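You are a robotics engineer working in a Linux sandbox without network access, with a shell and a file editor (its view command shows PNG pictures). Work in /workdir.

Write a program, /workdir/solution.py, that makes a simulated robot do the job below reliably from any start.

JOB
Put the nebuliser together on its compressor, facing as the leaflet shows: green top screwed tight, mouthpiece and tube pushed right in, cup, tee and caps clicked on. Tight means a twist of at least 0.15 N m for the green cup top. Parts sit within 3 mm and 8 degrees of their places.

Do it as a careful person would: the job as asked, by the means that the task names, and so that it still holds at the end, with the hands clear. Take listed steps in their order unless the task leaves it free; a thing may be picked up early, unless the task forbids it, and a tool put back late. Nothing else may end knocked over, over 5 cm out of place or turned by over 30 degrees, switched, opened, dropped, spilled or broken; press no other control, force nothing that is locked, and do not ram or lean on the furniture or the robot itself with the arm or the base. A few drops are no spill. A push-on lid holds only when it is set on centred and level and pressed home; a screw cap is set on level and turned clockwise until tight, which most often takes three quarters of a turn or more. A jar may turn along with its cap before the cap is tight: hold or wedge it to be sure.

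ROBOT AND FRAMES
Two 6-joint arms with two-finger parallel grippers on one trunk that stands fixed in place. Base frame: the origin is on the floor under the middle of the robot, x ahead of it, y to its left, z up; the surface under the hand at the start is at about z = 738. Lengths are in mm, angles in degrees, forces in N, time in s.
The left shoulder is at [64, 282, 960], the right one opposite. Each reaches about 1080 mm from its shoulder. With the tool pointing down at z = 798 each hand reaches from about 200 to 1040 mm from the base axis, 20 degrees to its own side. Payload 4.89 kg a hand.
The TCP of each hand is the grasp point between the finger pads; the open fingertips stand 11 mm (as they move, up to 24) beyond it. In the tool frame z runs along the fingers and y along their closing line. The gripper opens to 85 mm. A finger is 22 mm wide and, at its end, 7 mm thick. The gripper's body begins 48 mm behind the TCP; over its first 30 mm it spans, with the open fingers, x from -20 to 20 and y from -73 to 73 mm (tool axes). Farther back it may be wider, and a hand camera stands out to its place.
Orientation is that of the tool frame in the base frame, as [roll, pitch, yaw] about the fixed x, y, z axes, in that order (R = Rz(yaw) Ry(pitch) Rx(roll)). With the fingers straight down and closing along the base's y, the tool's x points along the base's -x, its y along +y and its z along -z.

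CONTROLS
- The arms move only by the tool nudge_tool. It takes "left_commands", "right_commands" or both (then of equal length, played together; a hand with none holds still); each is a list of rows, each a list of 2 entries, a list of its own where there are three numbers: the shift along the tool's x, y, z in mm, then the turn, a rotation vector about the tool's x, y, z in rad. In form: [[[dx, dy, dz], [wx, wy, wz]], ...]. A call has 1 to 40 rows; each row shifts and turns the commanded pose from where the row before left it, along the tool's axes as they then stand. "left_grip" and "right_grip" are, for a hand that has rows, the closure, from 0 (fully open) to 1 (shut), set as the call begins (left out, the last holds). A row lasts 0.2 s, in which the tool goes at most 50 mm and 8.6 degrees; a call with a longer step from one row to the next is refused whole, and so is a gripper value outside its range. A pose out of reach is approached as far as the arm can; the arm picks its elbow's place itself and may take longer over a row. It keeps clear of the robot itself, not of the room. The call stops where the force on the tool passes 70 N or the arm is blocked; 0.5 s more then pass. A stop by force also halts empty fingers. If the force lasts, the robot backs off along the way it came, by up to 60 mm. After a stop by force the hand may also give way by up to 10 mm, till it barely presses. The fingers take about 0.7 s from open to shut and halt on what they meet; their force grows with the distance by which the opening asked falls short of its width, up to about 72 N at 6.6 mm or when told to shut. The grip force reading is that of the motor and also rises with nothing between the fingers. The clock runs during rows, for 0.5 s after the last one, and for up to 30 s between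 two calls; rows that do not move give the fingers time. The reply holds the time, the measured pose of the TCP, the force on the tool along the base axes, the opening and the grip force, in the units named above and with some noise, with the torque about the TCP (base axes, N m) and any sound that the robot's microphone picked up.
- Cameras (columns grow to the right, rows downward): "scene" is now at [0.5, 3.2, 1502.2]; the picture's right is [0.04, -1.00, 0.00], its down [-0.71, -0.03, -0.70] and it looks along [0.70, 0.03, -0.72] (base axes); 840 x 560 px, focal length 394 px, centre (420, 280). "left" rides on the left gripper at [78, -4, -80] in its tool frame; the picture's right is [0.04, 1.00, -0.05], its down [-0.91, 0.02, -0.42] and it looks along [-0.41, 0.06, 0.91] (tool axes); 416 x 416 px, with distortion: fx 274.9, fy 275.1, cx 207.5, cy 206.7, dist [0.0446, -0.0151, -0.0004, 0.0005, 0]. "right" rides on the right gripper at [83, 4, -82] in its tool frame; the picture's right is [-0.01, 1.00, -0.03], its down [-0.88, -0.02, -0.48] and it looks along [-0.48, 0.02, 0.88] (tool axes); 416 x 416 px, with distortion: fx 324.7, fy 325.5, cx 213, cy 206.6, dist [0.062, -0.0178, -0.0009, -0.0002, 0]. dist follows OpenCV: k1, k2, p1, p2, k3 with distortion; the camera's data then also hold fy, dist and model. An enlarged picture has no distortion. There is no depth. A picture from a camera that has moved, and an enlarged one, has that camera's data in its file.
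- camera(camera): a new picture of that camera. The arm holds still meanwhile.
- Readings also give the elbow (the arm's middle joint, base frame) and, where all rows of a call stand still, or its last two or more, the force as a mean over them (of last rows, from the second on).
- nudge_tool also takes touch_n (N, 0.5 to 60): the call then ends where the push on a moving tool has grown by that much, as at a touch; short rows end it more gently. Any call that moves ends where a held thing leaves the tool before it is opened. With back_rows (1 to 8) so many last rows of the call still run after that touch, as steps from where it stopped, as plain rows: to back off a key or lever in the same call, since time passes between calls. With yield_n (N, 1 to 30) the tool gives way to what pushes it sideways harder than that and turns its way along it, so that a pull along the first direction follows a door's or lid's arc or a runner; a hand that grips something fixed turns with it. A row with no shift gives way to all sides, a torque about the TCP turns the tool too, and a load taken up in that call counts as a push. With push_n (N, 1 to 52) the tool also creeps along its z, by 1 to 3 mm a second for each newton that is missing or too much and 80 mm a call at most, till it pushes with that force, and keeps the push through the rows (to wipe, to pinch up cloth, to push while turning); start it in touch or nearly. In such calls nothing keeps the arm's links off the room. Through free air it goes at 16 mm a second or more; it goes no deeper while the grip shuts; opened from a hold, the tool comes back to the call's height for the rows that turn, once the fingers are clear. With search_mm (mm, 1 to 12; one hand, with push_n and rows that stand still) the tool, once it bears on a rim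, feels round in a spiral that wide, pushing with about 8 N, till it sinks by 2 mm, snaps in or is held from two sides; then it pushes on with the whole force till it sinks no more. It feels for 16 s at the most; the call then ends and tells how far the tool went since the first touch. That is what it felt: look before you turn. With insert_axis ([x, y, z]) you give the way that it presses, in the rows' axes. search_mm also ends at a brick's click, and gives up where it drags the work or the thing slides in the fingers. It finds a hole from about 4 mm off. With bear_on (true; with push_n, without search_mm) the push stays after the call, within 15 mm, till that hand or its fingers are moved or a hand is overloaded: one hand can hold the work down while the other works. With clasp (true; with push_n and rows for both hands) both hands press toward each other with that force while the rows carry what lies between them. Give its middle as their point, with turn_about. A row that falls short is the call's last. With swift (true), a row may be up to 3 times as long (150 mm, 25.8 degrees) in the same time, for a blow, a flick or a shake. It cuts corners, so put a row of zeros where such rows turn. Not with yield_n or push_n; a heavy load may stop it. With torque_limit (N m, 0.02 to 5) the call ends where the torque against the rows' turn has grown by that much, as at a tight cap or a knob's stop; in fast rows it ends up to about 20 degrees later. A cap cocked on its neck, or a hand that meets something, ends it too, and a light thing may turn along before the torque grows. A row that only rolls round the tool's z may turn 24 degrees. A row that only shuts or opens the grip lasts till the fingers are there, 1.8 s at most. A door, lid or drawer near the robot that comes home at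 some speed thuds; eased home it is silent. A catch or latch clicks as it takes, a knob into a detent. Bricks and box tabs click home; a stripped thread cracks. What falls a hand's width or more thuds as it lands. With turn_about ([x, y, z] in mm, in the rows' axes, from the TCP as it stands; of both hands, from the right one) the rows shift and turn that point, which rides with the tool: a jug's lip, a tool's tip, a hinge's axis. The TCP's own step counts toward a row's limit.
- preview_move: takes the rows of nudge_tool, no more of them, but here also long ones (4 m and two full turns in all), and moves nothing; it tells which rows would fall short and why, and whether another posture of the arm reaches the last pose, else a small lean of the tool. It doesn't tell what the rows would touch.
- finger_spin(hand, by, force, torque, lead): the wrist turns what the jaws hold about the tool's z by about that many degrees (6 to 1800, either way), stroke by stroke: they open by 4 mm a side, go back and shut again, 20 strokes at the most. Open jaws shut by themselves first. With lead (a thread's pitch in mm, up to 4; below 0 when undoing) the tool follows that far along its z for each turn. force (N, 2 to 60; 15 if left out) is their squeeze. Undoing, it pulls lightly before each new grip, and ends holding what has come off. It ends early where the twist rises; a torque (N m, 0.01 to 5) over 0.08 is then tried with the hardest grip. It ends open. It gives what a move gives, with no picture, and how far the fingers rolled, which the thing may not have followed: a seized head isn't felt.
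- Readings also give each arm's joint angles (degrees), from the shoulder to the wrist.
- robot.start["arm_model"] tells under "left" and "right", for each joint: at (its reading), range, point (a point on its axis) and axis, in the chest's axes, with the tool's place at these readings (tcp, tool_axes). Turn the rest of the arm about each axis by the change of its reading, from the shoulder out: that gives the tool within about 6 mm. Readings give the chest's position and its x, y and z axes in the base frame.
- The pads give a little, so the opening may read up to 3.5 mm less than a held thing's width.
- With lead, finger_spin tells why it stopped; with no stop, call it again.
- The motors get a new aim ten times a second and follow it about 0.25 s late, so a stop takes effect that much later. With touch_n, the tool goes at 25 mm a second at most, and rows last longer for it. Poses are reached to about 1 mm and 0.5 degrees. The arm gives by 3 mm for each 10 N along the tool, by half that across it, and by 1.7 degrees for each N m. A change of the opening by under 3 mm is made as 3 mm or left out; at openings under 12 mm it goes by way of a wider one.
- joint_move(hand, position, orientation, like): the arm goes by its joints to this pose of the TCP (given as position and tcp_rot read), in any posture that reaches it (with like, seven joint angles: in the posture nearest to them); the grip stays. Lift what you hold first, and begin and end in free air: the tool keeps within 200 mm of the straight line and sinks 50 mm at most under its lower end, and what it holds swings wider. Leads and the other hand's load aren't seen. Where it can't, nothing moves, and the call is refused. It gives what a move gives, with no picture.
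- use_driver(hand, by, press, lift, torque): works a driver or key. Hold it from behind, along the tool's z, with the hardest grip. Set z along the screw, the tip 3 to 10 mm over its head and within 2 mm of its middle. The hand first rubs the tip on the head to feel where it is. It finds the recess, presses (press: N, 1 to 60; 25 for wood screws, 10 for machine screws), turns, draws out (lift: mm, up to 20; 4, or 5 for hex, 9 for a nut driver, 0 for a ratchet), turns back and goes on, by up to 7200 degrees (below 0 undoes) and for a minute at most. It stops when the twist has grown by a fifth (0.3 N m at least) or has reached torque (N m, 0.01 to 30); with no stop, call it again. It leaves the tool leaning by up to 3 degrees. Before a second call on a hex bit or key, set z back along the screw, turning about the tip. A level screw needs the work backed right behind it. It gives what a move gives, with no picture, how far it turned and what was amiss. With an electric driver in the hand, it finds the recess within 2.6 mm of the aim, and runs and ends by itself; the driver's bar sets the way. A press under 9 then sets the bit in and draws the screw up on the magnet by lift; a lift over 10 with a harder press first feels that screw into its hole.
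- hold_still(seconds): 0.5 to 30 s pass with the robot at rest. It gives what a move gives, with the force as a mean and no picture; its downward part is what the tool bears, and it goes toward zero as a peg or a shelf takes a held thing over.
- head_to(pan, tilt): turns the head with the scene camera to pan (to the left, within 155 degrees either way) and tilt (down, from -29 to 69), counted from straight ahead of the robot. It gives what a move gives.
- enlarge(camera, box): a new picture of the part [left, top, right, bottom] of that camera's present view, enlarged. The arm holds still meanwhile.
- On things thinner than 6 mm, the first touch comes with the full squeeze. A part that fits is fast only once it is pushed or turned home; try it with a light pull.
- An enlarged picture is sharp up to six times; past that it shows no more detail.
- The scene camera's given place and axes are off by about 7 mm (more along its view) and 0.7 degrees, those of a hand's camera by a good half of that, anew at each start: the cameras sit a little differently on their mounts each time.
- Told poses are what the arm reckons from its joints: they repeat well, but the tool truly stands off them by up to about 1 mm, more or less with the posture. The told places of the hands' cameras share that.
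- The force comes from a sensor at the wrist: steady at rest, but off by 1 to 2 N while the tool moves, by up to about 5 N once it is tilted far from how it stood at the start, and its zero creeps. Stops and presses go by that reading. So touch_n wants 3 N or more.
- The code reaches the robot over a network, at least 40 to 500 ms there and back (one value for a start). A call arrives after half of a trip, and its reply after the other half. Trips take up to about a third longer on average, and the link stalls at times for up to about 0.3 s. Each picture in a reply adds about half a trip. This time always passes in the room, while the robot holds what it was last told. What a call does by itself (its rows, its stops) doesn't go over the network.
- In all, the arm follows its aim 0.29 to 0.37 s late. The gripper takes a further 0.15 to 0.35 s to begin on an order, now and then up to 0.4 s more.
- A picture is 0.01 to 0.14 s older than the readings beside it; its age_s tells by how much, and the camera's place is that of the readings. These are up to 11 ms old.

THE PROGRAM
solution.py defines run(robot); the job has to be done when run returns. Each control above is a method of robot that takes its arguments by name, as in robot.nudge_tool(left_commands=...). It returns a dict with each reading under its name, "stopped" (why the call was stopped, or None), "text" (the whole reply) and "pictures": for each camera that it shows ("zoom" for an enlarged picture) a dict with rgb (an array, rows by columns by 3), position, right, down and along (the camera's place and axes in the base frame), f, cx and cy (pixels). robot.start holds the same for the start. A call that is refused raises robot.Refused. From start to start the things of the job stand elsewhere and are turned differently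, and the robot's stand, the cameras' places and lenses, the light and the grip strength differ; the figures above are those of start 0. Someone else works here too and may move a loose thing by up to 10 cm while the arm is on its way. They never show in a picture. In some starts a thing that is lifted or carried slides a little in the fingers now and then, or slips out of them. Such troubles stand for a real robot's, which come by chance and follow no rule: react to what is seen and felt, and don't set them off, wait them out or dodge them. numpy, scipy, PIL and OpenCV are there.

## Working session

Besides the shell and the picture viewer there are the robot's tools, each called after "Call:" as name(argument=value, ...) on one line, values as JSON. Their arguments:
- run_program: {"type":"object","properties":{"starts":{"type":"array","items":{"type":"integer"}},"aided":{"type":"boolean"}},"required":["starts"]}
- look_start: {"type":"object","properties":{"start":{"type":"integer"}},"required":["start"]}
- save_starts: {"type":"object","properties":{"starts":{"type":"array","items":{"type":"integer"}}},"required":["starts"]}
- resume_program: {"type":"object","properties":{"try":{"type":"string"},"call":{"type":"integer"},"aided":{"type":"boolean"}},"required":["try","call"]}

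Start 0 reads:
time_s: 0.0
left_position: [542.2, 298.3, 1071.8]
left_tcp_rot: [180.0, 0.0, -180.0]
left_wrist_force: [0.0, 0.0, 0.0]
left_wrist_torque: [0.0, 0.0, 0.0]
left_finger_gap: 85.2
left_finger_force: 0.0
left_joint angles: [-1.5, -0.9, 0.0, 101.3, 100.4, 90.0, -1.5]
left_elbow: [54.2, 413.0, 1384.8]
right_position: [532.6, -174.3, 1052.0]
right_tcp_rot: [-180.0, 0.0, -180.0]
right_wrist_force: [0.0, 0.0, 0.0]
right_wrist_torque: [0.0, 0.0, 0.0]
right_finger_gap: 85.2
right_finger_force: 0.1
right_joint angles: [12.9, 4.6, 0.0, 98.6, 103.2, 90.0, 12.9]
right_elbow: [92.0, -406.1, 1384.2]
chest position: [0.1, 0.2, 960.0]
chest axes: [[1.0, -0.0004, 0.0], [0.0004, 1.0, 0.0], [0.0, 0.0, 1.0]]
head pan, tilt: [2.2, 45.7]
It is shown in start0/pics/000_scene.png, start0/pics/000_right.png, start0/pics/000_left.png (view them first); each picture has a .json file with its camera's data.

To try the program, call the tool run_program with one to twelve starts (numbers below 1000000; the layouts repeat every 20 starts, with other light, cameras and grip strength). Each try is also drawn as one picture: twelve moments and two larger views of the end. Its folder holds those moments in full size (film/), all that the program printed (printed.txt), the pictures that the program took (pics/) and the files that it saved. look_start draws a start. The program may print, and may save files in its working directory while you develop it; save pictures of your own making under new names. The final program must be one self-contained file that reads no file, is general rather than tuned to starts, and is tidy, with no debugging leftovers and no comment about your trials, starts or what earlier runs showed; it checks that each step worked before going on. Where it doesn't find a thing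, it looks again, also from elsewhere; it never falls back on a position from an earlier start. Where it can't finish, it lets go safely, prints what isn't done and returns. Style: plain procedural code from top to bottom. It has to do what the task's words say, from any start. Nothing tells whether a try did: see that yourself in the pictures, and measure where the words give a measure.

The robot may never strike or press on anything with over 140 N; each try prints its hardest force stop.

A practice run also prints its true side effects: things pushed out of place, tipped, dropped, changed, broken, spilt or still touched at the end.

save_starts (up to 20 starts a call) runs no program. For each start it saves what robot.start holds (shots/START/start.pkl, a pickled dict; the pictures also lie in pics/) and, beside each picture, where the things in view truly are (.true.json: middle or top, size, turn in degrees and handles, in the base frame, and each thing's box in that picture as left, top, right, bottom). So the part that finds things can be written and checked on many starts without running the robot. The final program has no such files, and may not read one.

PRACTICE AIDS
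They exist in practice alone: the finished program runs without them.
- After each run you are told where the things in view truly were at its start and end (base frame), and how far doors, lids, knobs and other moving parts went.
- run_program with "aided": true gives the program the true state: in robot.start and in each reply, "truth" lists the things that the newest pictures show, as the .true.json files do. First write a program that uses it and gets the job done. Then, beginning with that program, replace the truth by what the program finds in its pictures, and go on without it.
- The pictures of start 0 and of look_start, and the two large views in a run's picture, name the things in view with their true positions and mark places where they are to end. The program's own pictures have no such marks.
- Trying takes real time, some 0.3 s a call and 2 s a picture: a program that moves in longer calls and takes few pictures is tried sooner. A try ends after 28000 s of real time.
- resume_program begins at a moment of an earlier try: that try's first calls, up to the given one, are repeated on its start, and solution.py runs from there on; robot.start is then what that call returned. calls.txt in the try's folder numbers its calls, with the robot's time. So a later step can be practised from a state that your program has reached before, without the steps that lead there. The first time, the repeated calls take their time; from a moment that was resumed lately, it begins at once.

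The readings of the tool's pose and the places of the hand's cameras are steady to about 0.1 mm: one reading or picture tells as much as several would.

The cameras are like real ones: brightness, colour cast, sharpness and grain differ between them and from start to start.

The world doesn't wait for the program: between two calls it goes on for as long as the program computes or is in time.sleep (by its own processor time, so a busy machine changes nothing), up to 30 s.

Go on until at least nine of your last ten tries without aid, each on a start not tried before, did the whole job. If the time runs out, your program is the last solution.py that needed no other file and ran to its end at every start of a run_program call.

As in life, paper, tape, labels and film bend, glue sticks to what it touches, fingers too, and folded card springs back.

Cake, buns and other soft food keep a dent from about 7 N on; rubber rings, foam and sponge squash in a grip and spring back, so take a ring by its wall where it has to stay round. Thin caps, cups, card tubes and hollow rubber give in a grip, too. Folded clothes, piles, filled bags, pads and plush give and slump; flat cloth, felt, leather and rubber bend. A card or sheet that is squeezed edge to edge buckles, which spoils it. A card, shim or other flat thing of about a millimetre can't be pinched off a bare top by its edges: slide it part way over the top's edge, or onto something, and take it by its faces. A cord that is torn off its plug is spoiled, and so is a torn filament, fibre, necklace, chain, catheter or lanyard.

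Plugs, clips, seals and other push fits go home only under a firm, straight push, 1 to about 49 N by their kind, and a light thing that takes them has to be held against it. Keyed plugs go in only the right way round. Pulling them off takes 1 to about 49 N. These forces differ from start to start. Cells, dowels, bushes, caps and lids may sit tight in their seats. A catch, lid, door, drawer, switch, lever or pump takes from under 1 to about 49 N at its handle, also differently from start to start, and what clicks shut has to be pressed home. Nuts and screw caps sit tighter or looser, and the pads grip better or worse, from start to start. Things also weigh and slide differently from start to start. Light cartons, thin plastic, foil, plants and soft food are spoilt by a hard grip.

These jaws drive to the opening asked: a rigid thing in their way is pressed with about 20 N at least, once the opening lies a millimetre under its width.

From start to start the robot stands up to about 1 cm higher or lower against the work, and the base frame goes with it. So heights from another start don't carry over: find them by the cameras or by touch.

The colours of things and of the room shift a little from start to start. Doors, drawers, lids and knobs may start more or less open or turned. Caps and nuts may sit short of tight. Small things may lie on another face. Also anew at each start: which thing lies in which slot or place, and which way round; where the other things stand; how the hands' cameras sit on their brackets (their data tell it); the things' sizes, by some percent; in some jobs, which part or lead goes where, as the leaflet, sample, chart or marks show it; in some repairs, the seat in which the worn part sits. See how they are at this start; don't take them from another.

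```bash
cd /workdir; ls -laR . | head -50; cat start0/pics/*.json; nproc; free -g; python3 -c "import cv2, scipy, numpy; print(cv2.__version__, scipy.__version__, numpy.__version__)"
```

```text
.:
total 16
drwxr-xr-x  4 agent agent 4096 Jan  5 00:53 .
drwxr-xr-x 22 root  root  4096 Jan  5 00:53 ..
drwxr-xr-x  2 agent agent 4096 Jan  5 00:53 pics
drwxr-xr-x  3 agent agent 4096 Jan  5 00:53 start0

./pics:
total 8
drwxr-xr-x 2 agent agent 4096 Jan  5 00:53 .
drwxr-xr-x 4 agent agent 4096 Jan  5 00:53 ..

./start0:
total 12
drwxr-xr-x 3 agent agent 4096 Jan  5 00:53 .
drwxr-xr-x 4 agent agent 4096 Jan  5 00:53 ..
drwxr-xr-x 2 agent agent 4096 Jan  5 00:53 pics

./start0/pics:
total 1148
drwxr-xr-x 2 agent agent   4096 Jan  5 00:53 .
drwxr-xr-x 3 agent agent   4096 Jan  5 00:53 ..
-rw-r--r-- 1 agent agent    272 Jan  1  1970 000_left.json
-rw-r--r-- 1 agent agent 201527 Jan  1  1970 000_left.png
-rw-r--r-- 1 agent agent    275 Jan  1  1970 000_right.json
-rw-r--r-- 1 agent agent 230714 Jan  1  1970 000_right.png
-rw-r--r-- 1 agent agent    192 Jan  1  1970 000_scene.json
-rw-r--r-- 1 agent agent 715884 Jan  1  1970 000_scene.png
{"position": [465.8, 294.7, 1153.3], "right": [-0.0397, 0.9981, 0.048], "down": [0.9089, 0.0161, 0.4167], "along": [0.415, 0.0601, -0.9078], "f": 274.9, "cx": 207.5, "cy": 206.7, "fy": 275.1, "dist": [0.0446, -0.0151, -0.0004, 0.0005, 0], "model": "radial", "age_s": 0.05}{"position": [450.9, -170.0, 1133.5], "right": [0.0087, 0.9996, 0.0285], "down": [0.8786, -0.0212, 0.4771], "along": [0.4775, 0.0209, -0.8784], "f": 324.7, "cx": 213.0, "cy": 206.6, "fy": 325.5, "dist": [0.062, -0.0178, -0.0009, -0.0002, 0], "model": "radial", "age_s": 0.03}{"position": [0.5, 3.2, 1502.2], "right": [0.0373, -0.9993, 0.0], "down": [-0.7147, -0.0267, -0.6989], "along":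 [0.6984, 0.0261, -0.7152], "f": 393.8, "cx": 420.0, "cy": 280.0, "age_s": 0.039}2
               total        used        free      shared  buff/cache   available
Mem:               3           0           3           0           0           3
Swap:              0           0           0
4.12.0 1.16.1 2.3.5
```

View /workdir/start0/pics/000_scene.png

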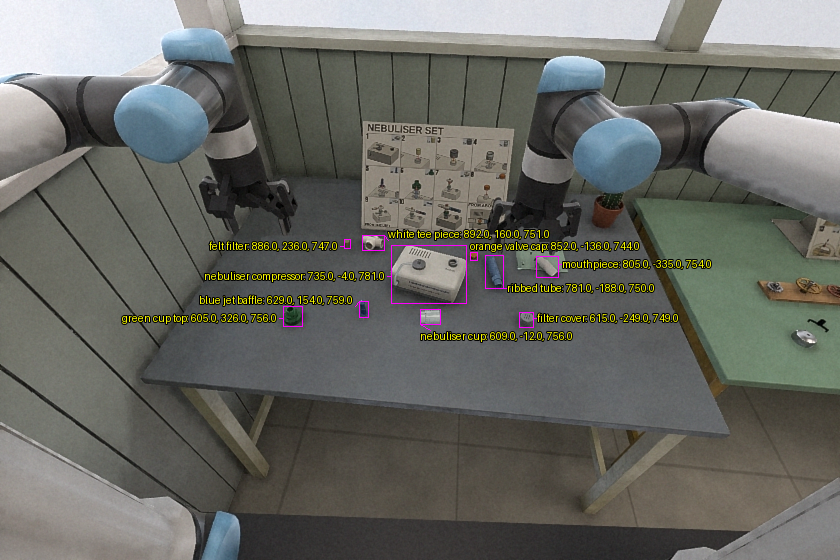

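View /workdir/start0/pics/000_right.png

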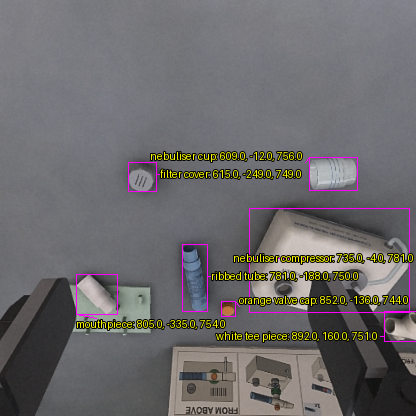

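View /workdir/start0/pics/000_left.png

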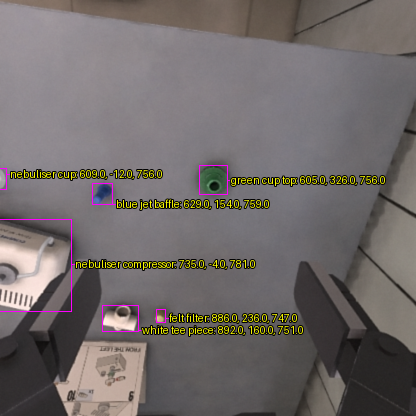

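Call:
save_starts(starts=[0,1,2,3,4,5,6,7,8,9,10,11,12,13,14,15,16,17,18,19])

```text
shots/0: start.pkl, pics/000_scene.true.json, pics/000_right.true.json, pics/000_left.true.json
shots/1: start.pkl, pics/000_scene.true.json, pics/000_right.true.json, pics/000_left.true.json
shots/2: start.pkl, pics/000_scene.true.json, pics/000_right.true.json, pics/000_left.true.json
shots/3: start.pkl, pics/000_scene.true.json, pics/000_right.true.json, pics/000_left.true.json
shots/4: start.pkl, pics/000_scene.true.json, pics/000_right.true.json, pics/000_left.true.json
shots/5: start.pkl, pics/000_scene.true.json, pics/000_right.true.json, pics/000_left.true.json
shots/6: start.pkl, pics/000_scene.true.json, pics/000_right.true.json, pics/000_left.true.json
shots/7: start.pkl, pics/000_scene.true.json, pics/000_right.true.json, pics/000_left.true.json
shots/8: start.pkl, pics/000_scene.true.json, pics/000_right.true.json, pics/000_left.true.json
shots/9: start.pkl, pics/000_scene.true.json, pics/000_right.true.json, pics/000_left.true.json
shots/10: start.pkl, pics/000_scene.true.json, pics/000_right.true.json, pics/000_left.true.json
shots/11: start.pkl, pics/000_scene.true.json, pics/000_right.true.json, pics/000_left.true.json
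shots/12: start.pkl, pics/000_scene.true.json, pics/000_right.true.json, pics/000_left.true.json
shots/13: start.pkl, pics/000_scene.true.json, pics/000_right.true.json, pics/000_left.true.json
shots/14: start.pkl, pics/000_scene.true.json, pics/000_right.true.json, pics/000_left.true.json
shots/15: start.pkl, pics/000_scene.true.json, pics/000_right.true.json, pics/000_left.true.json
shots/16: start.pkl, pics/000_scene.true.json, pics/000_right.true.json, pics/000_left.true.json
shots/17: start.pkl, pics/000_scene.true.json, pics/000_right.true.json, pics/000_left.true.json
shots/18: start.pkl, pics/000_scene.true.json, pics/000_right.true.json, pics/000_left.true.json
shots/19: start.pkl, pics/000_scene.true.json, pics/000_right.true.json, pics/000_left.true.json
```

```bash
cd /workdir; ls -R shots/0; cat shots/0/pics/*scene.true.json; python3 -c "
import pickle
d=pickle.load(open('shots/0/start.pkl','rb'))
for k,v in d.items():
    if k!='pictures': print(k, v)
    else:
        for c,p in v.items(): print(c,{a:(b if a!='rgb' else b.shape) for a,b in p.items()})
"
```

```text
shots/0:
pics
start.pkl

shots/0/pics:
000_left.json
000_left.png
000_left.true.json
000_right.json
000_right.png
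000_right.true.json
000_scene.json
000_scene.png
000_scene.true.json
{"time_s": 0.0, "things": [{"name": "nebuliser compressor", "centre": [735.0, -4.0, 781.0], "size": [175.0, 140.0, 86.0], "yaw": -109.0, "tilt": 0, "foot_top_z": [738.0, 824.0], "box": [391, 245, 466, 303]}, {"name": "felt filter", "centre": [886.0, 236.0, 747.0], "size": [17.0, 17.0, 19.0], "yaw": -35.0, "tilt": 0, "foot_top_z": [738.0, 757.0], "box": [344, 239, 350, 248]}, {"name": "blue jet baffle", "centre": [629.0, 154.0, 759.0], "size": [22.0, 22.0, 42.0], "yaw": -164.0, "tilt": 0, "foot_top_z": [738.0, 780.0], "box": [359, 301, 368, 317]}, {"name": "mouthpiece", "centre": [805.0, -335.0, 754.0], "size": [63.0, 27.0, 25.0], "yaw": 44.0, "tilt": 20, "foot_top_z": [731.0, 777.0], "box": [536, 256, 558, 277]}, {"name": "ribbed tube", "centre": [781.0, -188.0, 750.0], "size": [111.0, 25.0, 25.0], "yaw": 7.0, "tilt": 0, "foot_top_z": [738.0, 763.0], "box": [485, 255, 503, 288]}, {"name": "filter cover", "centre": [615.0, -249.0, 749.0], "size": [30.0, 30.0, 23.0], "yaw": 155.0, "tilt": 0, "foot_top_z": [738.0, 761.0], "box": [519, 312, 533, 327]}, {"name": "nebuliser cup", "centre": [609.0, -12.0, 756.0], "size": [37.0, 37.0, 46.0], "yaw": 95.0, "tilt": 90, "foot_top_z": [738.0, 775.0], "box": [420, 309, 440, 324]}, {"name": "green cup top", "centre": [605.0, 326.0, 756.0], "size": [44.0, 44.0, 36.0], "yaw": -103.0, "tilt": 0, "foot_top_z": [738.0, 774.0], "box": [283, 306, 302, 326]}, {"name": "white tee piece", "centre": [892.0, 160.0, 751.0], "size": [59.0, 27.0, 55.0], "yaw": 73.0, "tilt": 101, "foot_top_z": [733.0, 770.0], "box": [362, 235, 384, 250]}, {"name": "orange valve cap", "centre": [852.0, -136.0, 744.0], "size": [21.0, 21.0, 12.0], "yaw": 153.0, "tilt": 0, "foot_top_z": [738.0, 750.0], "box":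 [470, 252, 477, 260]}]}stopped None
text time_s: 0.0
left_position: [542.2, 298.3, 1071.8]
left_tcp_rot: [180.0, 0.0, -180.0]
left_wrist_force: [0.0, 0.0, 0.0]
left_wrist_torque: [0.0, 0.0, 0.0]
left_finger_gap: 85.2
left_finger_force: 0.0
left_joint angles: [-1.5, -0.9, 0.0, 101.3, 100.4, 90.0, -1.5]
left_elbow: [54.2, 413.0, 1384.8]
right_position: [532.6, -174.3, 1052.0]
right_tcp_rot: [-180.0, 0.0, -180.0]
right_wrist_force: [0.0, 0.0, 0.0]
right_wrist_torque: [0.0, 0.0, 0.0]
right_finger_gap: 85.2
right_finger_force: 0.1
right_joint angles: [12.9, 4.6, 0.0, 98.6, 103.2, 90.0, 12.9]
right_elbow: [92.0, -406.1, 1384.2]
chest position: [0.1, 0.2, 960.0]
chest axes: [[1.0, -0.0004, 0.0], [0.0004, 1.0, 0.0], [0.0, 0.0, 1.0]]
head pan, tilt: [2.2, 45.7]
time_s 0.0
left_position [542.2, 298.3, 1071.8]
left_tcp_rot [180.0, 0.0, -180.0]
left_wrist_force [0.0, 0.0, 0.0]
left_wrist_torque [0.0, 0.0, 0.0]
left_finger_gap 85.2
left_finger_force 0.0
left_joint angles [-1.5, -0.9, 0.0, 101.3, 100.4, 90.0, -1.5]
left_elbow [54.2, 413.0, 1384.8]
right_position [532.6, -174.3, 1052.0]
right_tcp_rot [-180.0, 0.0, -180.0]
right_wrist_force [0.0, 0.0, 0.0]
right_wrist_torque [0.0, 0.0, 0.0]
right_finger_gap 85.2
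right_finger_force 0.1
right_joint angles [12.9, 4.6, 0.0, 98.6, 103.2, 90.0, 12.9]
right_elbow [92.0, -406.1, 1384.2]
chest position [0.1, 0.2, 960.0]
chest axes [[1.0, -0.0004, 0.0], [0.0004, 1.0, 0.0], [0.0, 0.0, 1.0]]
head pan, tilt [2.2, 45.7]
scene {'position': array([5.0000e-01, 3.2000e+00, 1.5022e+03]), 'right': array([ 0.0373, -0.9993,  0.    ]), 'down': array([-0.7147, -0.0267, -0.6989]), 'along': array([ 0.6984,  0.0261, -0.7152]), 'f': 393.8, 'cx': 420.0, 'cy': 280.0, 'age_s': 0.039, 'rgb': (560, 840, 3)}
right {'position': array([ 450.9, -170. , 1133.5]), 'right': array([0.0087, 0.9996, 0.0285]), 'down': array([ 0.8786, -0.0212,  0.4771]), 'along': array([ 0.4775,  0.0209, -0.8784]), 'f': 324.7, 'cx': 213.0, 'cy': 206.6, 'fy': 325.5, 'dist': array([ 0.062 , -0.0178, -0.0009, -0.0002,  0.    ]), 'model': 'radial', 'age_s': 0.03, 'rgb': (416, 416, 3)}
left {'position': array([ 465.8,  294.7, 1153.3]), 'right': array([-0.0397,  0.9981,  0.048 ]), 'down': array([0.9089, 0.0161, 0.4167]), 'along': array([ 0.415 ,  0.0601, -0.9078]), 'f': 274.9, 'cx': 207.5, 'cy': 206.7, 'fy': 275.1, 'dist': array([ 0.0446, -0.0151, -0.0004,  0.0005,  0.    ]), 'model': 'radial', 'age_s': 0.05, 'rgb': (416, 416, 3)}
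arm_model {'left': {'at': [-1.49, -0.88, 0.0, 101.32, 100.42, 89.97, -1.48], 'range': [[-170.0, 170.0], [-95.0, 112.0], [0.0, 0.0], [2.0, 164.0], [-66.0, 273.0], [-170.0, 170.0], [-175.0, 175.0]], 'point': [[60.0, 420.0, 0.0], [63.6, 282.0, 0.0], [63.6, 282.0, 0.0], [53.6, 412.8, 424.9], [439.0, 422.9, 354.0], [442.3, 295.9, 354.0], [542.3, 298.5, 254.0]], 'axis': [[0.0, 0.0, -1.0], [-0.0261, 0.9997, 0.0], [0.0, 0.0, 0.0], [-0.0261, 0.9997, 0.0], [0.0261, -0.9997, 0.0], [0.9997, 0.0261, -0.0002], [0.0002, 0.0005, 1.0]], 'slides': [False, False, False, False, False, False, False], 'tcp': [542.3, 298.4, 111.9], 'tool_axes': [[-1.0, -0.0003, 0.0002], [-0.0003, 1.0, -0.0005], [-0.0002, -0.0005, -1.0]]}, 'right': {'at': [12.9, 4.6, 0.0, 98.6, 103.18, 90.0, 12.93], 'range': [[-170.0, 170.0], [-95.0, 112.0], [0.0, 0.0], [2.0, 164.0], [-66.0, 273.0], [-170.0, 170.0], [-175.0, 175.0]], 'point': [[60.0, -420.0, 0.0], [29.2, -285.5, 0.0], [29.2, -285.5, 0.0], [91.7, -405.6, 423.6], [463.7, -320.4, 334.1], [435.3, -196.6, 334.1], [532.8, -174.3, 234.1]], 'axis': [[0.0, 0.0, 1.0], [-0.2232, 0.9748, 0.0], [0.0, 0.0, 0.0], [-0.2232, 0.9748, 0.0], [0.2232, -0.9748, 0.0], [-0.9748, -0.2232, 0.0003], [-0.0003, 0.0, -1.0]], 'slides': [False, False, False, False, False, False, False], 'tcp': [532.7, -174.3, 92.0], 'tool_axes': [[-1.0, 0.0005, 0.0003], [0.0005, 1.0, 0.0], [-0.0003, 0.0, -1.0]]}}
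```

```bash
cd /workdir; cat > /tmp/m.py <<'E'
import pickle, numpy as np, json
from PIL import Image
for g in range(0,20,10):
    ims=[]
    for s in range(g,g+10):
        d=pickle.load(open(f'shots/{s}/start.pkl','rb'))
        im=d['pictures']['scene']['rgb'][90:390,190:650]
        ims.append(np.array(Image.fromarray(im).resize((690,450),Image.LANCZOS)))
    ims+= [ims[0]*0]*2
    Image.fromarray(np.vstack([np.hstack(ims[i:i+3]) for i in range(0,12,3)])).save(f'/tmp/sc{g}.png')
for s in range(20):
    t=json.load(open(f'shots/{s}/pics/000_scene.true.json'))
    print('start',s)
    for x in sorted(t['things'],key=lambda x:x['name']):
        print('  ',x['name'][:14].ljust(14),*[int(v) for v in x['centre']],'|',*[int(v) for v in x['size']],'|',int(x['yaw']),x['tilt'],{k:v for k,v in x.items() if k not in('name','centre','size','yaw','tilt','box','foot_top_z')} or '')
E
python3 /tmp/m.py
```

```text
start 0
   blue jet baffl 629 154 759 | 22 22 42 | -164 0 
   felt filter    886 236 747 | 17 17 19 | -35 0 
   filter cover   615 -249 749 | 30 30 23 | 155 0 
   green cup top  605 326 756 | 44 44 36 | -103 0 
   mouthpiece     805 -335 754 | 63 27 25 | 44 20 
   nebuliser comp 735 -4 781 | 175 140 86 | -109 0 
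   nebuliser cup  609 -12 756 | 37 37 46 | 95 90 
   orange valve c 852 -136 744 | 21 21 12 | 153 0 
   ribbed tube    781 -188 750 | 111 25 25 | 7 0 
   white tee piec 892 160 751 | 59 27 55 | 73 101 
start 1
   blue jet baffl 434 100 772 | 23 23 44 | -17 0 
   drying rack    689 -263 758 | 144 106 16 | 102 180 
   felt filter    474 -253 760 | 17 17 20 | 64 0 
   filter cover   638 -148 762 | 32 32 24 | 89 0 
   green cup top  439 295 769 | 46 46 38 | -26 0 
   mouthpiece     486 -133 762 | 65 28 26 | 138 11 
   nebuliser comp 636 -14 795 | 183 146 90 | -98 0 
   nebuliser cup  752 131 769 | 39 39 48 | 1 90 
   orange valve c 561 225 756 | 22 22 13 | 163 0 
   ribbed tube    591 -374 763 | 116 26 26 | -34 0 
   white tee piec 648 196 779 | 62 29 58 | -62 0 
start 2
   blue jet baffl 506 406 767 | 25 25 48 | -29 0 
   drying rack    736 -282 751 | 158 116 18 | -95 0 
   felt filter    587 -193 754 | 19 19 22 | -42 0 
   filter cover   879 35 756 | 35 35 26 | -10 0 
   green cup top  541 256 763 | 50 50 41 | 28 0 
   mouthpiece     708 -248 762 | 71 30 28 | -95 1 
   nebuliser comp 647 -8 791 | 200 159 98 | 143 0 
   nebuliser cup  527 139 769 | 42 42 53 | -82 0 
   orange valve c 859 242 749 | 24 24 14 | -177 0 
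   ribbed tube    860 -153 757 | 126 28 28 | 153 59 
   white tee piec 661 212 758 | 67 31 63 | -58 101 
start 3
   blue jet baffl 483 100 768 | 25 25 47 | -85 0 
   drying rack    685 -220 753 | 155 113 18 | -57 0 
   felt filter    762 352 755 | 19 19 22 | 63 0 
   filter cover   670 412 757 | 34 34 26 | -89 0 
   green cup top  686 279 764 | 49 49 40 | 96 0 
   mouthpiece     702 -116 760 | 70 30 28 | -136 16 
   nebuliser comp 709 54 792 | 196 156 96 | 107 0 
   nebuliser cup  435 212 765 | 41 41 52 | 16 90 
   orange valve c 559 122 751 | 24 24 13 | 7 0 
   ribbed tube    878 -236 758 | 124 28 28 | 106 0 
   white tee piec 797 293 759 | 66 30 62 | -102 91 
start 4
   blue jet baffl 843 114 754 | 23 23 44 | 61 0 
   drying rack    787 -236 740 | 143 105 16 | -50 0 
   felt filter    918 -216 742 | 17 17 20 | -155 0 
   filter cover   711 155 744 | 32 32 24 | 26 0 
   green cup top  605 250 751 | 46 46 37 | -168 0 
   mouthpiece     747 -232 750 | 65 28 26 | -50 1 
   nebuliser comp 722 4 776 | 182 144 89 | -169 0 
   nebuliser cup  749 398 751 | 38 38 48 | 53 90 
   orange valve c 746 255 738 | 22 22 12 | 125 0 
   ribbed tube    884 -300 745 | 115 26 26 | -162 0 
   white tee piec 884 186 746 | 61 28 57 | -142 101 
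start 5
   blue jet baffl 736 329 769 | 23 23 44 | -168 0 
   drying rack    742 -264 755 | 143 105 16 | -95 0 
   felt filter    753 374 757 | 17 17 20 | 3 0 
   filter cover   542 103 759 | 31 31 24 | -111 0 
   green cup top  557 -57 765 | 46 46 37 | -169 0 
   mouthpiece     741 -277 764 | 65 28 26 | -178 11 
   nebuliser comp 686 -1 791 | 181 144 88 | -95 0 
   nebuliser cup  653 327 766 | 38 38 48 | -117 90 
   orange valve c 527 -180 753 | 22 22 12 | 64 0 
   ribbed tube    883 -206 760 | 114 26 26 | 47 0 
   white tee piec 686 178 761 | 61 28 57 | -28 101 
start 6
   blue jet baffl 661 -4 769 | 22 22 43 | 2 0 
   drying rack    757 -362 756 | 141 103 16 | -119 0 
   felt filter    957 197 758 | 17 17 20 | 169 0 
   filter cover   568 -439 760 | 31 31 23 | -55 0 
   green cup top  675 247 766 | 45 45 37 | -43 0 
   mouthpiece     746 -324 765 | 64 27 25 | -119 1 
   nebuliser comp 771 -146 791 | 178 142 87 | 84 0 
   nebuliser cup  751 38 767 | 37 37 47 | 180 90 
   orange valve c 637 -299 754 | 22 22 12 | 157 0 
   ribbed tube    808 -444 763 | 112 25 25 | -4 3 
   white tee piec 864 7 762 | 60 28 56 | 4 101 
start 7
   blue jet baffl 762 302 770 | 25 25 48 | 85 0 
   drying rack    804 -399 755 | 155 114 18 | -38 0 
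   felt filter    645 229 757 | 19 19 22 | 58 0 
   filter cover   604 -418 759 | 34 34 26 | -79 0 
   green cup top  644 43 766 | 50 50 40 | 76 0 
   mouthpiece     694 -348 759 | 70 30 28 | -70 11 
   nebuliser comp 636 -124 794 | 196 156 96 | -75 0 
   nebuliser cup  652 287 766 | 41 41 52 | -25 90 
   nebuliser leaf 946 -21 870 | 395 181 249 | -83 0 
   orange valve c 644 -260 753 | 24 24 13 | -73 0 
   ribbed tube    852 -434 765 | 124 28 28 | -180 0 
   white tee piec 756 71 761 | 66 31 62 | -31 91 
start 8
   blue jet baffl 416 234 754 | 23 23 43 | 174 0 
   drying rack    678 -197 740 | 141 104 16 | -92 0 
   felt filter    722 -305 742 | 17 17 20 | 88 0 
   filter cover   455 -192 744 | 31 31 24 | -128 0 
   green cup top  762 103 750 | 45 45 37 | -3 0 
   mouthpiece     518 -302 744 | 64 27 25 | 38 11 
   nebuliser comp 613 59 776 | 179 142 88 | -106 0 
   nebuliser cup  447 173 751 | 38 38 47 | 8 90 
   orange valve c 781 345 738 | 22 22 12 | 76 0 
   ribbed tube    790 -225 745 | 113 25 25 | 84 0 
   white tee piec 551 244 746 | 60 28 57 | 81 101 
start 9
   blue jet baffl 800 219 763 | 22 22 43 | 82 0 
   drying rack    700 -256 750 | 140 102 16 | -46 0 
   felt filter    903 -115 751 | 17 17 20 | 179 0 
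   filter cover   553 113 753 | 31 31 23 | -172 0 
   green cup top  813 -151 760 | 45 45 36 | 110 0 
   mouthpiece     628 -194 754 | 63 27 25 | 54 11 
   nebuliser comp 690 18 785 | 177 141 87 | -23 0 
   nebuliser cup  661 158 760 | 37 37 47 | -10 90 
   orange valve c 656 271 748 | 21 21 12 | -73 0 
   ribbed tube    774 -306 758 | 112 25 25 | -8 4 
   white tee piec 574 321 755 | 60 28 56 | -169 91 
start 10
   blue jet baffl 532 102 761 | 25 25 48 | 121 0 
   felt filter    522 -287 748 | 19 19 22 | -129 0 
   filter cover   809 -152 750 | 34 34 26 | 145 0 
   green cup top  653 392 757 | 50 50 40 | 130 0 
   mouthpiece     669 -313 754 | 71 30 28 | -79 17 
   nebuliser comp 680 -77 785 | 197 157 96 | -4 0 
   nebuliser cup  587 126 758 | 41 41 52 | -179 90 
   orange valve c 700 240 744 | 24 24 13 | -147 0 
   ribbed tube    902 -173 751 | 124 28 28 | -107 0 
   white tee piec 828 108 752 | 66 31 62 | 159 101 
start 11
   blue jet baffl 720 185 768 | 23 23 43 | -146 0 
   drying rack    742 -244 754 | 141 103 16 | -109 0 
   felt filter    610 186 756 | 17 17 20 | -69 0 
   filter cover   722 -115 758 | 31 31 23 | -93 0 
   green cup top  504 -157 765 | 45 45 37 | -4 0 
   mouthpiece     630 -147 759 | 64 27 25 | -109 11 
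   nebuliser comp 600 13 790 | 179 142 87 | -7 0 
   nebuliser cup  564 378 765 | 38 38 47 | -165 90 
   orange valve c 738 232 753 | 22 22 12 | -156 0 
   ribbed tube    884 -255 759 | 113 25 25 | -112 32 
   white tee piec 812 176 760 | 60 28 56 | -127 101 
start 12
   blue jet baffl 595 83 765 | 25 25 47 | -54 0 
   drying rack    683 -281 750 | 154 113 17 | -57 0 
   felt filter    894 -49 752 | 19 19 22 | -169 0 
   filter cover   843 -171 755 | 34 34 26 | -80 0 
   green cup top  513 -19 762 | 49 49 40 | -24 0 
   mouthpiece     666 -333 760 | 70 30 28 | -81 11 
   nebuliser comp 693 -54 790 | 195 155 96 | -90 0 
   nebuliser cup  711 217 762 | 41 41 51 | -178 90 
   orange valve c 665 114 748 | 24 24 13 | 157 0 
   ribbed tube    776 -242 759 | 123 28 28 | 36 3 
   white tee piec 847 180 757 | 66 30 62 | -5 101 
start 13
   blue jet baffl 547 228 770 | 23 23 44 | -106 0 
   drying rack    784 -140 756 | 144 105 16 | -76 0 
   felt filter    493 -85 758 | 17 17 20 | -178 0 
   filter cover   592 458 760 | 32 32 24 | 170 0 
   green cup top  578 -90 767 | 46 46 37 | -14 0 
   mouthpiece     749 -120 766 | 65 28 26 | -76 1 
   nebuliser comp 707 60 792 | 182 145 89 | -106 0 
   nebuliser cup  517 57 767 | 38 38 48 | -49 90 
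   orange valve c 864 375 754 | 22 22 12 | 116 0 
   ribbed tube    866 -142 764 | 115 26 26 | 165 4 
   white tee piec 716 313 762 | 61 28 57 | 92 101 
start 14
   blue jet baffl 420 209 764 | 24 24 46 | 165 0 
   drying rack    710 -162 749 | 152 111 17 | -57 0 
   felt filter    768 -40 751 | 18 18 21 | -88 0 
   filter cover   550 -143 753 | 33 33 25 | 2 0 
   green cup top  535 418 761 | 49 49 39 | 57 0 
   mouthpiece     690 -113 759 | 69 29 27 | 5 2 
   nebuliser comp 615 40 788 | 192 153 94 | -80 0 
   nebuliser cup  721 168 761 | 40 40 51 | -93 90 
   orange valve c 622 215 747 | 23 23 13 | -89 0 
   ribbed tube    827 -249 754 | 121 27 27 | 50 0 
   white tee piec 701 279 756 | 65 30 61 | -129 101 
start 15
   blue jet baffl 468 196 769 | 22 22 43 | -157 0 
   drying rack    700 -231 756 | 139 102 16 | -82 0 
   felt filter    765 177 758 | 17 17 20 | -111 0 
   filter cover   722 -114 759 | 31 31 23 | 19 0 
   green cup top  382 226 766 | 45 45 36 | -40 0 
   mouthpiece     668 -278 764 | 63 27 25 | -21 14 
   nebuliser comp 618 -19 791 | 176 140 86 | -173 0 
   nebuliser cup  504 294 766 | 37 37 46 | 41 90 
   nebuliser leaf 916 142 878 | 411 189 260 | -93 0 
   orange valve c 460 -132 754 | 21 21 12 | 95 0 
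   ribbed tube    831 -278 760 | 111 25 25 | -179 0 
   white tee piec 576 165 761 | 59 27 56 | -104 101 
start 16
   blue jet baffl 841 -41 762 | 23 23 44 | -127 0 
   drying rack    658 -354 749 | 142 104 16 | -79 0 
   felt filter    758 147 751 | 17 17 20 | 49 0 
   filter cover   463 -63 753 | 31 31 24 | 69 0 
   green cup top  624 172 759 | 45 45 37 | 80 0 
   mouthpiece     779 -196 753 | 64 27 26 | -102 11 
   nebuliser comp 667 -128 785 | 180 143 88 | -8 0 
   nebuliser cup  702 58 760 | 38 38 47 | -109 90 
   orange valve c 669 -241 747 | 22 22 12 | -103 0 
   ribbed tube    746 -315 753 | 114 25 25 | 86 0 
   white tee piec 602 293 769 | 61 28 57 | -175 0 
start 17
   blue jet baffl 845 133 771 | 24 24 45 | 112 0 
   drying rack    774 -216 757 | 147 108 17 | -81 0 
   felt filter    857 83 759 | 18 18 21 | 54 0 
   filter cover   492 -2 761 | 32 32 25 | -145 0 
   green cup top  566 153 768 | 47 47 38 | 45 0 
   mouthpiece     833 -58 761 | 67 28 26 | 83 11 
   nebuliser comp 685 6 794 | 186 148 91 | 124 0 
   nebuliser cup  710 444 768 | 39 39 49 | 177 90 
   orange valve c 754 258 755 | 23 23 13 | -163 0 
   ribbed tube    912 -176 762 | 118 26 26 | 51 0 
   white tee piec 655 226 763 | 63 29 59 | 65 101 
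start 18
   blue jet baffl 690 137 760 | 24 24 47 | 173 0 
   drying rack    806 -253 746 | 153 112 17 | -95 0 
   felt filter    581 193 748 | 18 18 21 | 127 0 
   filter cover   685 -360 750 | 34 34 25 | 115 0 
   green cup top  570 -286 757 | 49 49 40 | -32 0 
   mouthpiece     753 -279 755 | 69 29 27 | -33 16 
   nebuliser comp 777 -66 784 | 193 154 95 | 177 0 
   nebuliser cup  799 453 757 | 41 41 51 | -115 90 
   orange valve c 890 125 744 | 23 23 13 | -53 0 
   ribbed tube    885 -356 751 | 122 27 27 | 52 0 
   white tee piec 740 93 752 | 65 30 61 | -105 101 
start 19
   blue jet baffl 498 135 757 | 24 24 45 | -167 0 
   drying rack    730 -247 742 | 147 108 17 | -106 0 
   felt filter    826 23 744 | 18 18 21 | -115 0 
   filter cover   900 -216 746 | 32 32 25 | 170 0 
   green cup top  606 345 753 | 47 47 38 | -139 0 
   mouthpiece     658 -262 747 | 67 28 26 | -103 14 
   nebuliser comp 640 49 780 | 186 148 91 | -98 0 
   nebuliser cup  774 278 754 | 39 39 49 | -124 90 
   orange valve c 675 391 740 | 23 23 13 | 152 0 
   ribbed tube    793 -68 747 | 118 26 26 | 26 0 
   white tee piec 817 206 749 | 63 29 59 | 8 101 
```

View /tmp/sc0.png

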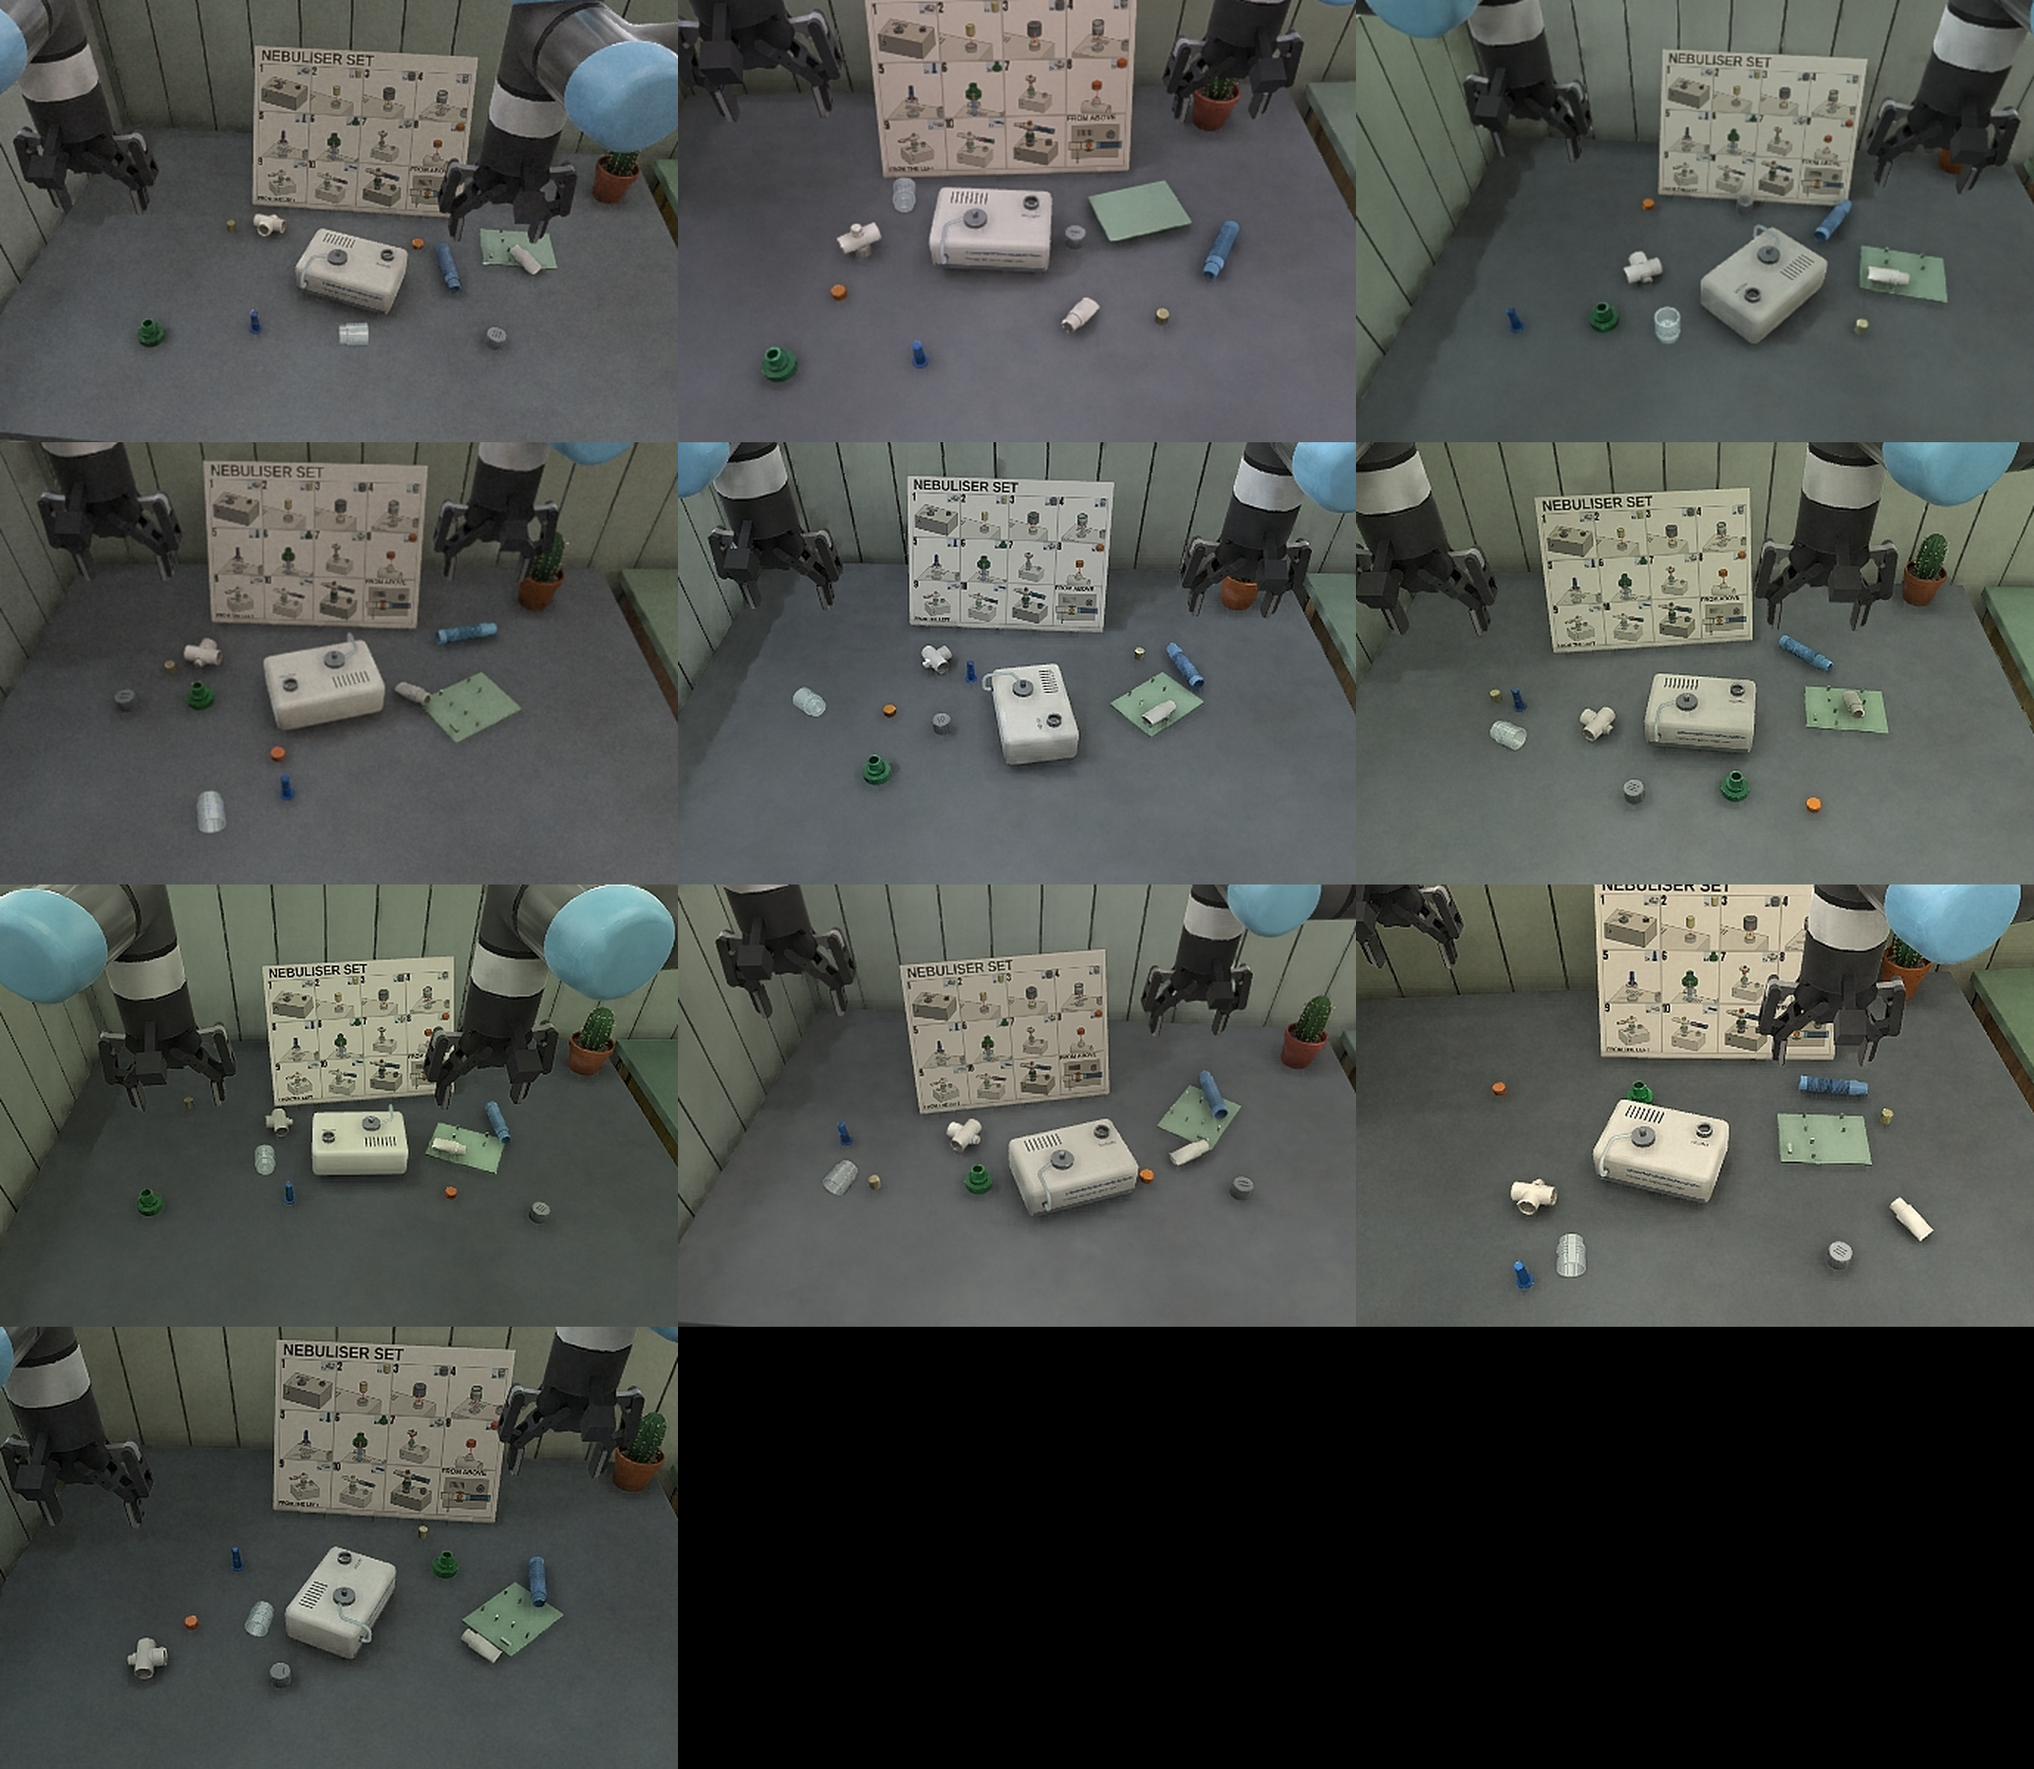

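```bash
cd /workdir; cat > solution.py <<'E'
import numpy as np, pickle
def run(robot):
    out={}
    r=robot.nudge_tool(right_commands=[[[0,-40,0],[0,0,0]]]*5)
    print(r['text']); print(r.keys(), r['pictures'].keys())
    print(robot.start.get('truth'))
    for i,b in enumerate([[355,115,520,240],[355,125,440,185],[435,125,520,185],[355,175,440,235],[435,180,520,240]]):
        r=robot.enlarge(camera='scene',box=b)
        out[f'l{i}']=r['pictures']
    print(r['text']); print(r.keys(), {k:(v if k!='rgb' else v.shape) for k,v in r['pictures']['zoom'].items()})
    for t in robot.start['truth']:
        b=t['box']; cx=(b[0]+b[2])/2; cy=(b[1]+b[3])/2
        if 'compressor' in t['name'] or 'mouth' in t['name'] or 'tee' in t['name']:
            r=robot.enlarge(camera='scene',box=[cx-50,cy-35,cx+50,cy+35])
    pickle.dump(out,open('o.pkl','wb'))
E
```

```text
(no output)
```

Call:
run_program(starts=[0], aided=true)

```text
start 0: the program crashed; ended at 2 s after 6 calls; force stops 0; side effects: none; picture: runs/002_start0/film.png
truly, at the start (base frame, mm): nebuliser compressor middle [735.0, -4.0, 781.0], turned -109.0 degrees; felt filter middle [886.0, 236.0, 747.0], turned -35.0 degrees; blue jet baffle middle [629.0, 154.0, 759.0], turned -164.0 degrees; mouthpiece middle [805.0, -335.0, 754.0], turned 44.0 degrees; ribbed tube middle [781.0, -188.0, 750.0], turned 7.0 degrees; filter cover middle [615.0, -249.0, 749.0], turned 155.0 degrees; nebuliser cup middle [609.0, -12.0, 756.0], turned 95.0 degrees; green cup top middle [605.0, 326.0, 756.0], turned -103.0 degrees; white tee piece middle [892.0, 160.0, 751.0], turned 73.0 degrees; orange valve cap middle [852.0, -136.0, 744.0], turned 153.0 degrees
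truly, at the end (base frame, mm): nebuliser compressor middle [735.0, -4.0, 781.0], turned -109.0 degrees; felt filter middle [886.0, 236.0, 747.0], turned -35.0 degrees; blue jet baffle middle [629.0, 154.0, 759.0], turned -164.0 degrees; mouthpiece middle [805.0, -335.0, 754.0], turned 44.0 degrees; ribbed tube middle [781.0, -188.0, 750.0], turned 7.0 degrees; filter cover middle [615.0, -249.0, 749.0], turned 155.0 degrees; nebuliser cup middle [609.0, -12.0, 756.0], turned 95.0 degrees; green cup top middle [605.0, 326.0, 756.0], turned -103.0 degrees; white tee piece middle [892.0, 160.0, 751.0], turned 73.0 degrees; orange valve cap middle [852.0, -136.0, 744.0], turned 153.0 degrees; drying rack middle [851.0, -331.0, 746.0], turned -94.0 degrees
_rot', 'right_wrist_force', 'right_wrist_torque', 'right_finger_gap', 'right_finger_force', 'right_joint angles', 'right_elbow', "right joints allow a turn about the tool's z of", 'chest position', 'chest axes', 'head pan, tilt', 'truth', 'pictures']) dict_keys([])
[{'name': 'nebuliser compressor', 'centre': [735.0, -4.0, 781.0], 'size': [175.0, 140.0, 86.0], 'yaw': -109.0, 'tilt': 0, 'foot_top_z': [738.0, 824.0]}, {'name': 'felt filter', 'centre': [886.0, 236.0, 747.0], 'size': [17.0, 17.0, 19.0], 'yaw': -35.0, 'tilt': 0, 'foot_top_z': [738.0, 757.0]}, {'name': 'blue jet baffle', 'centre': [629.0, 154.0, 759.0], 'size': [22.0, 22.0, 42.0], 'yaw': -164.0, 'tilt': 0, 'foot_top_z': [738.0, 780.0]}, {'name': 'mouthpiece', 'centre': [805.0, -335.0, 754.0], 'size': [63.0, 27.0, 25.0], 'yaw': 44.0, 'tilt': 20, 'foot_top_z': [731.0, 777.0]}, {'name': 'ribbed tube', 'centre': [781.0, -188.0, 750.0], 'size': [111.0, 25.0, 25.0], 'yaw': 7.0, 'tilt': 0, 'foot_top_z': [738.0, 763.0]}, {'name': 'filter cover', 'centre': [615.0, -249.0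, 749.0], 'size': [30.0, 30.0, 23.0], 'yaw': 155.0, 'tilt': 0, 'foot_top_z': [738.0, 761.0]}, {'name': 'nebuliser cup', 'centre': [609.0, -12.0, 756.0], 'size': [37.0, 37.0, 46.0], 'yaw': 95.0, 'tilt': 90, 'foot_top_z': [738.0, 775.0]}, {'name': 'green cup top', 'centre': [605.0, 326.0, 756.0], 'size': [44.0, 44.0, 36.0], 'yaw': -103.0, 'tilt': 0, 'foot_top_z': [738.0, 774.0]}, {'name': 'white tee piece', 'centre': [892.0, 160.0, 751.0], 'size': [59.0, 27.0, 55.0], 'yaw': 73.0, 'tilt': 101, 'foot_top_z': [733.0, 770.0]}, {'name': 'orange valve cap', 'centre': [852.0, -136.0, 744.0], 'size': [21.0, 21.0, 12.0], 'yaw': 153.0, 'tilt': 0, 'foot_top_z': [738.0, 750.0]}]
9.33 times; it has an f, cx and cy of its own
dict_keys(['stopped', 'text', '9.33 times; it has an f, cx and cy of its own', 'truth', 'pictures']) {'position': array([5.0000e-01, 3.2000e+00, 1.5022e+03]), 'right': array([ 0.0377, -0.9993,  0.    ]), 'down': array([-0.7147, -0.027 , -0.6989]), 'along': array([ 0.6984,  0.0263, -0.7152]), 'f': 3675.9, 'cx': -116.7, 'cy': 933.3, 'age_s': 0.029, 'rgb': (560, 840, 3)}
Traceback (most recent call last):
  File "solution.py", line 12, in run
    b=t['box']; cx=(b[0]+b[2])/2; cy=(b[1]+b[3])/2
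      ~^^^^^^^
KeyError: 'box'
```

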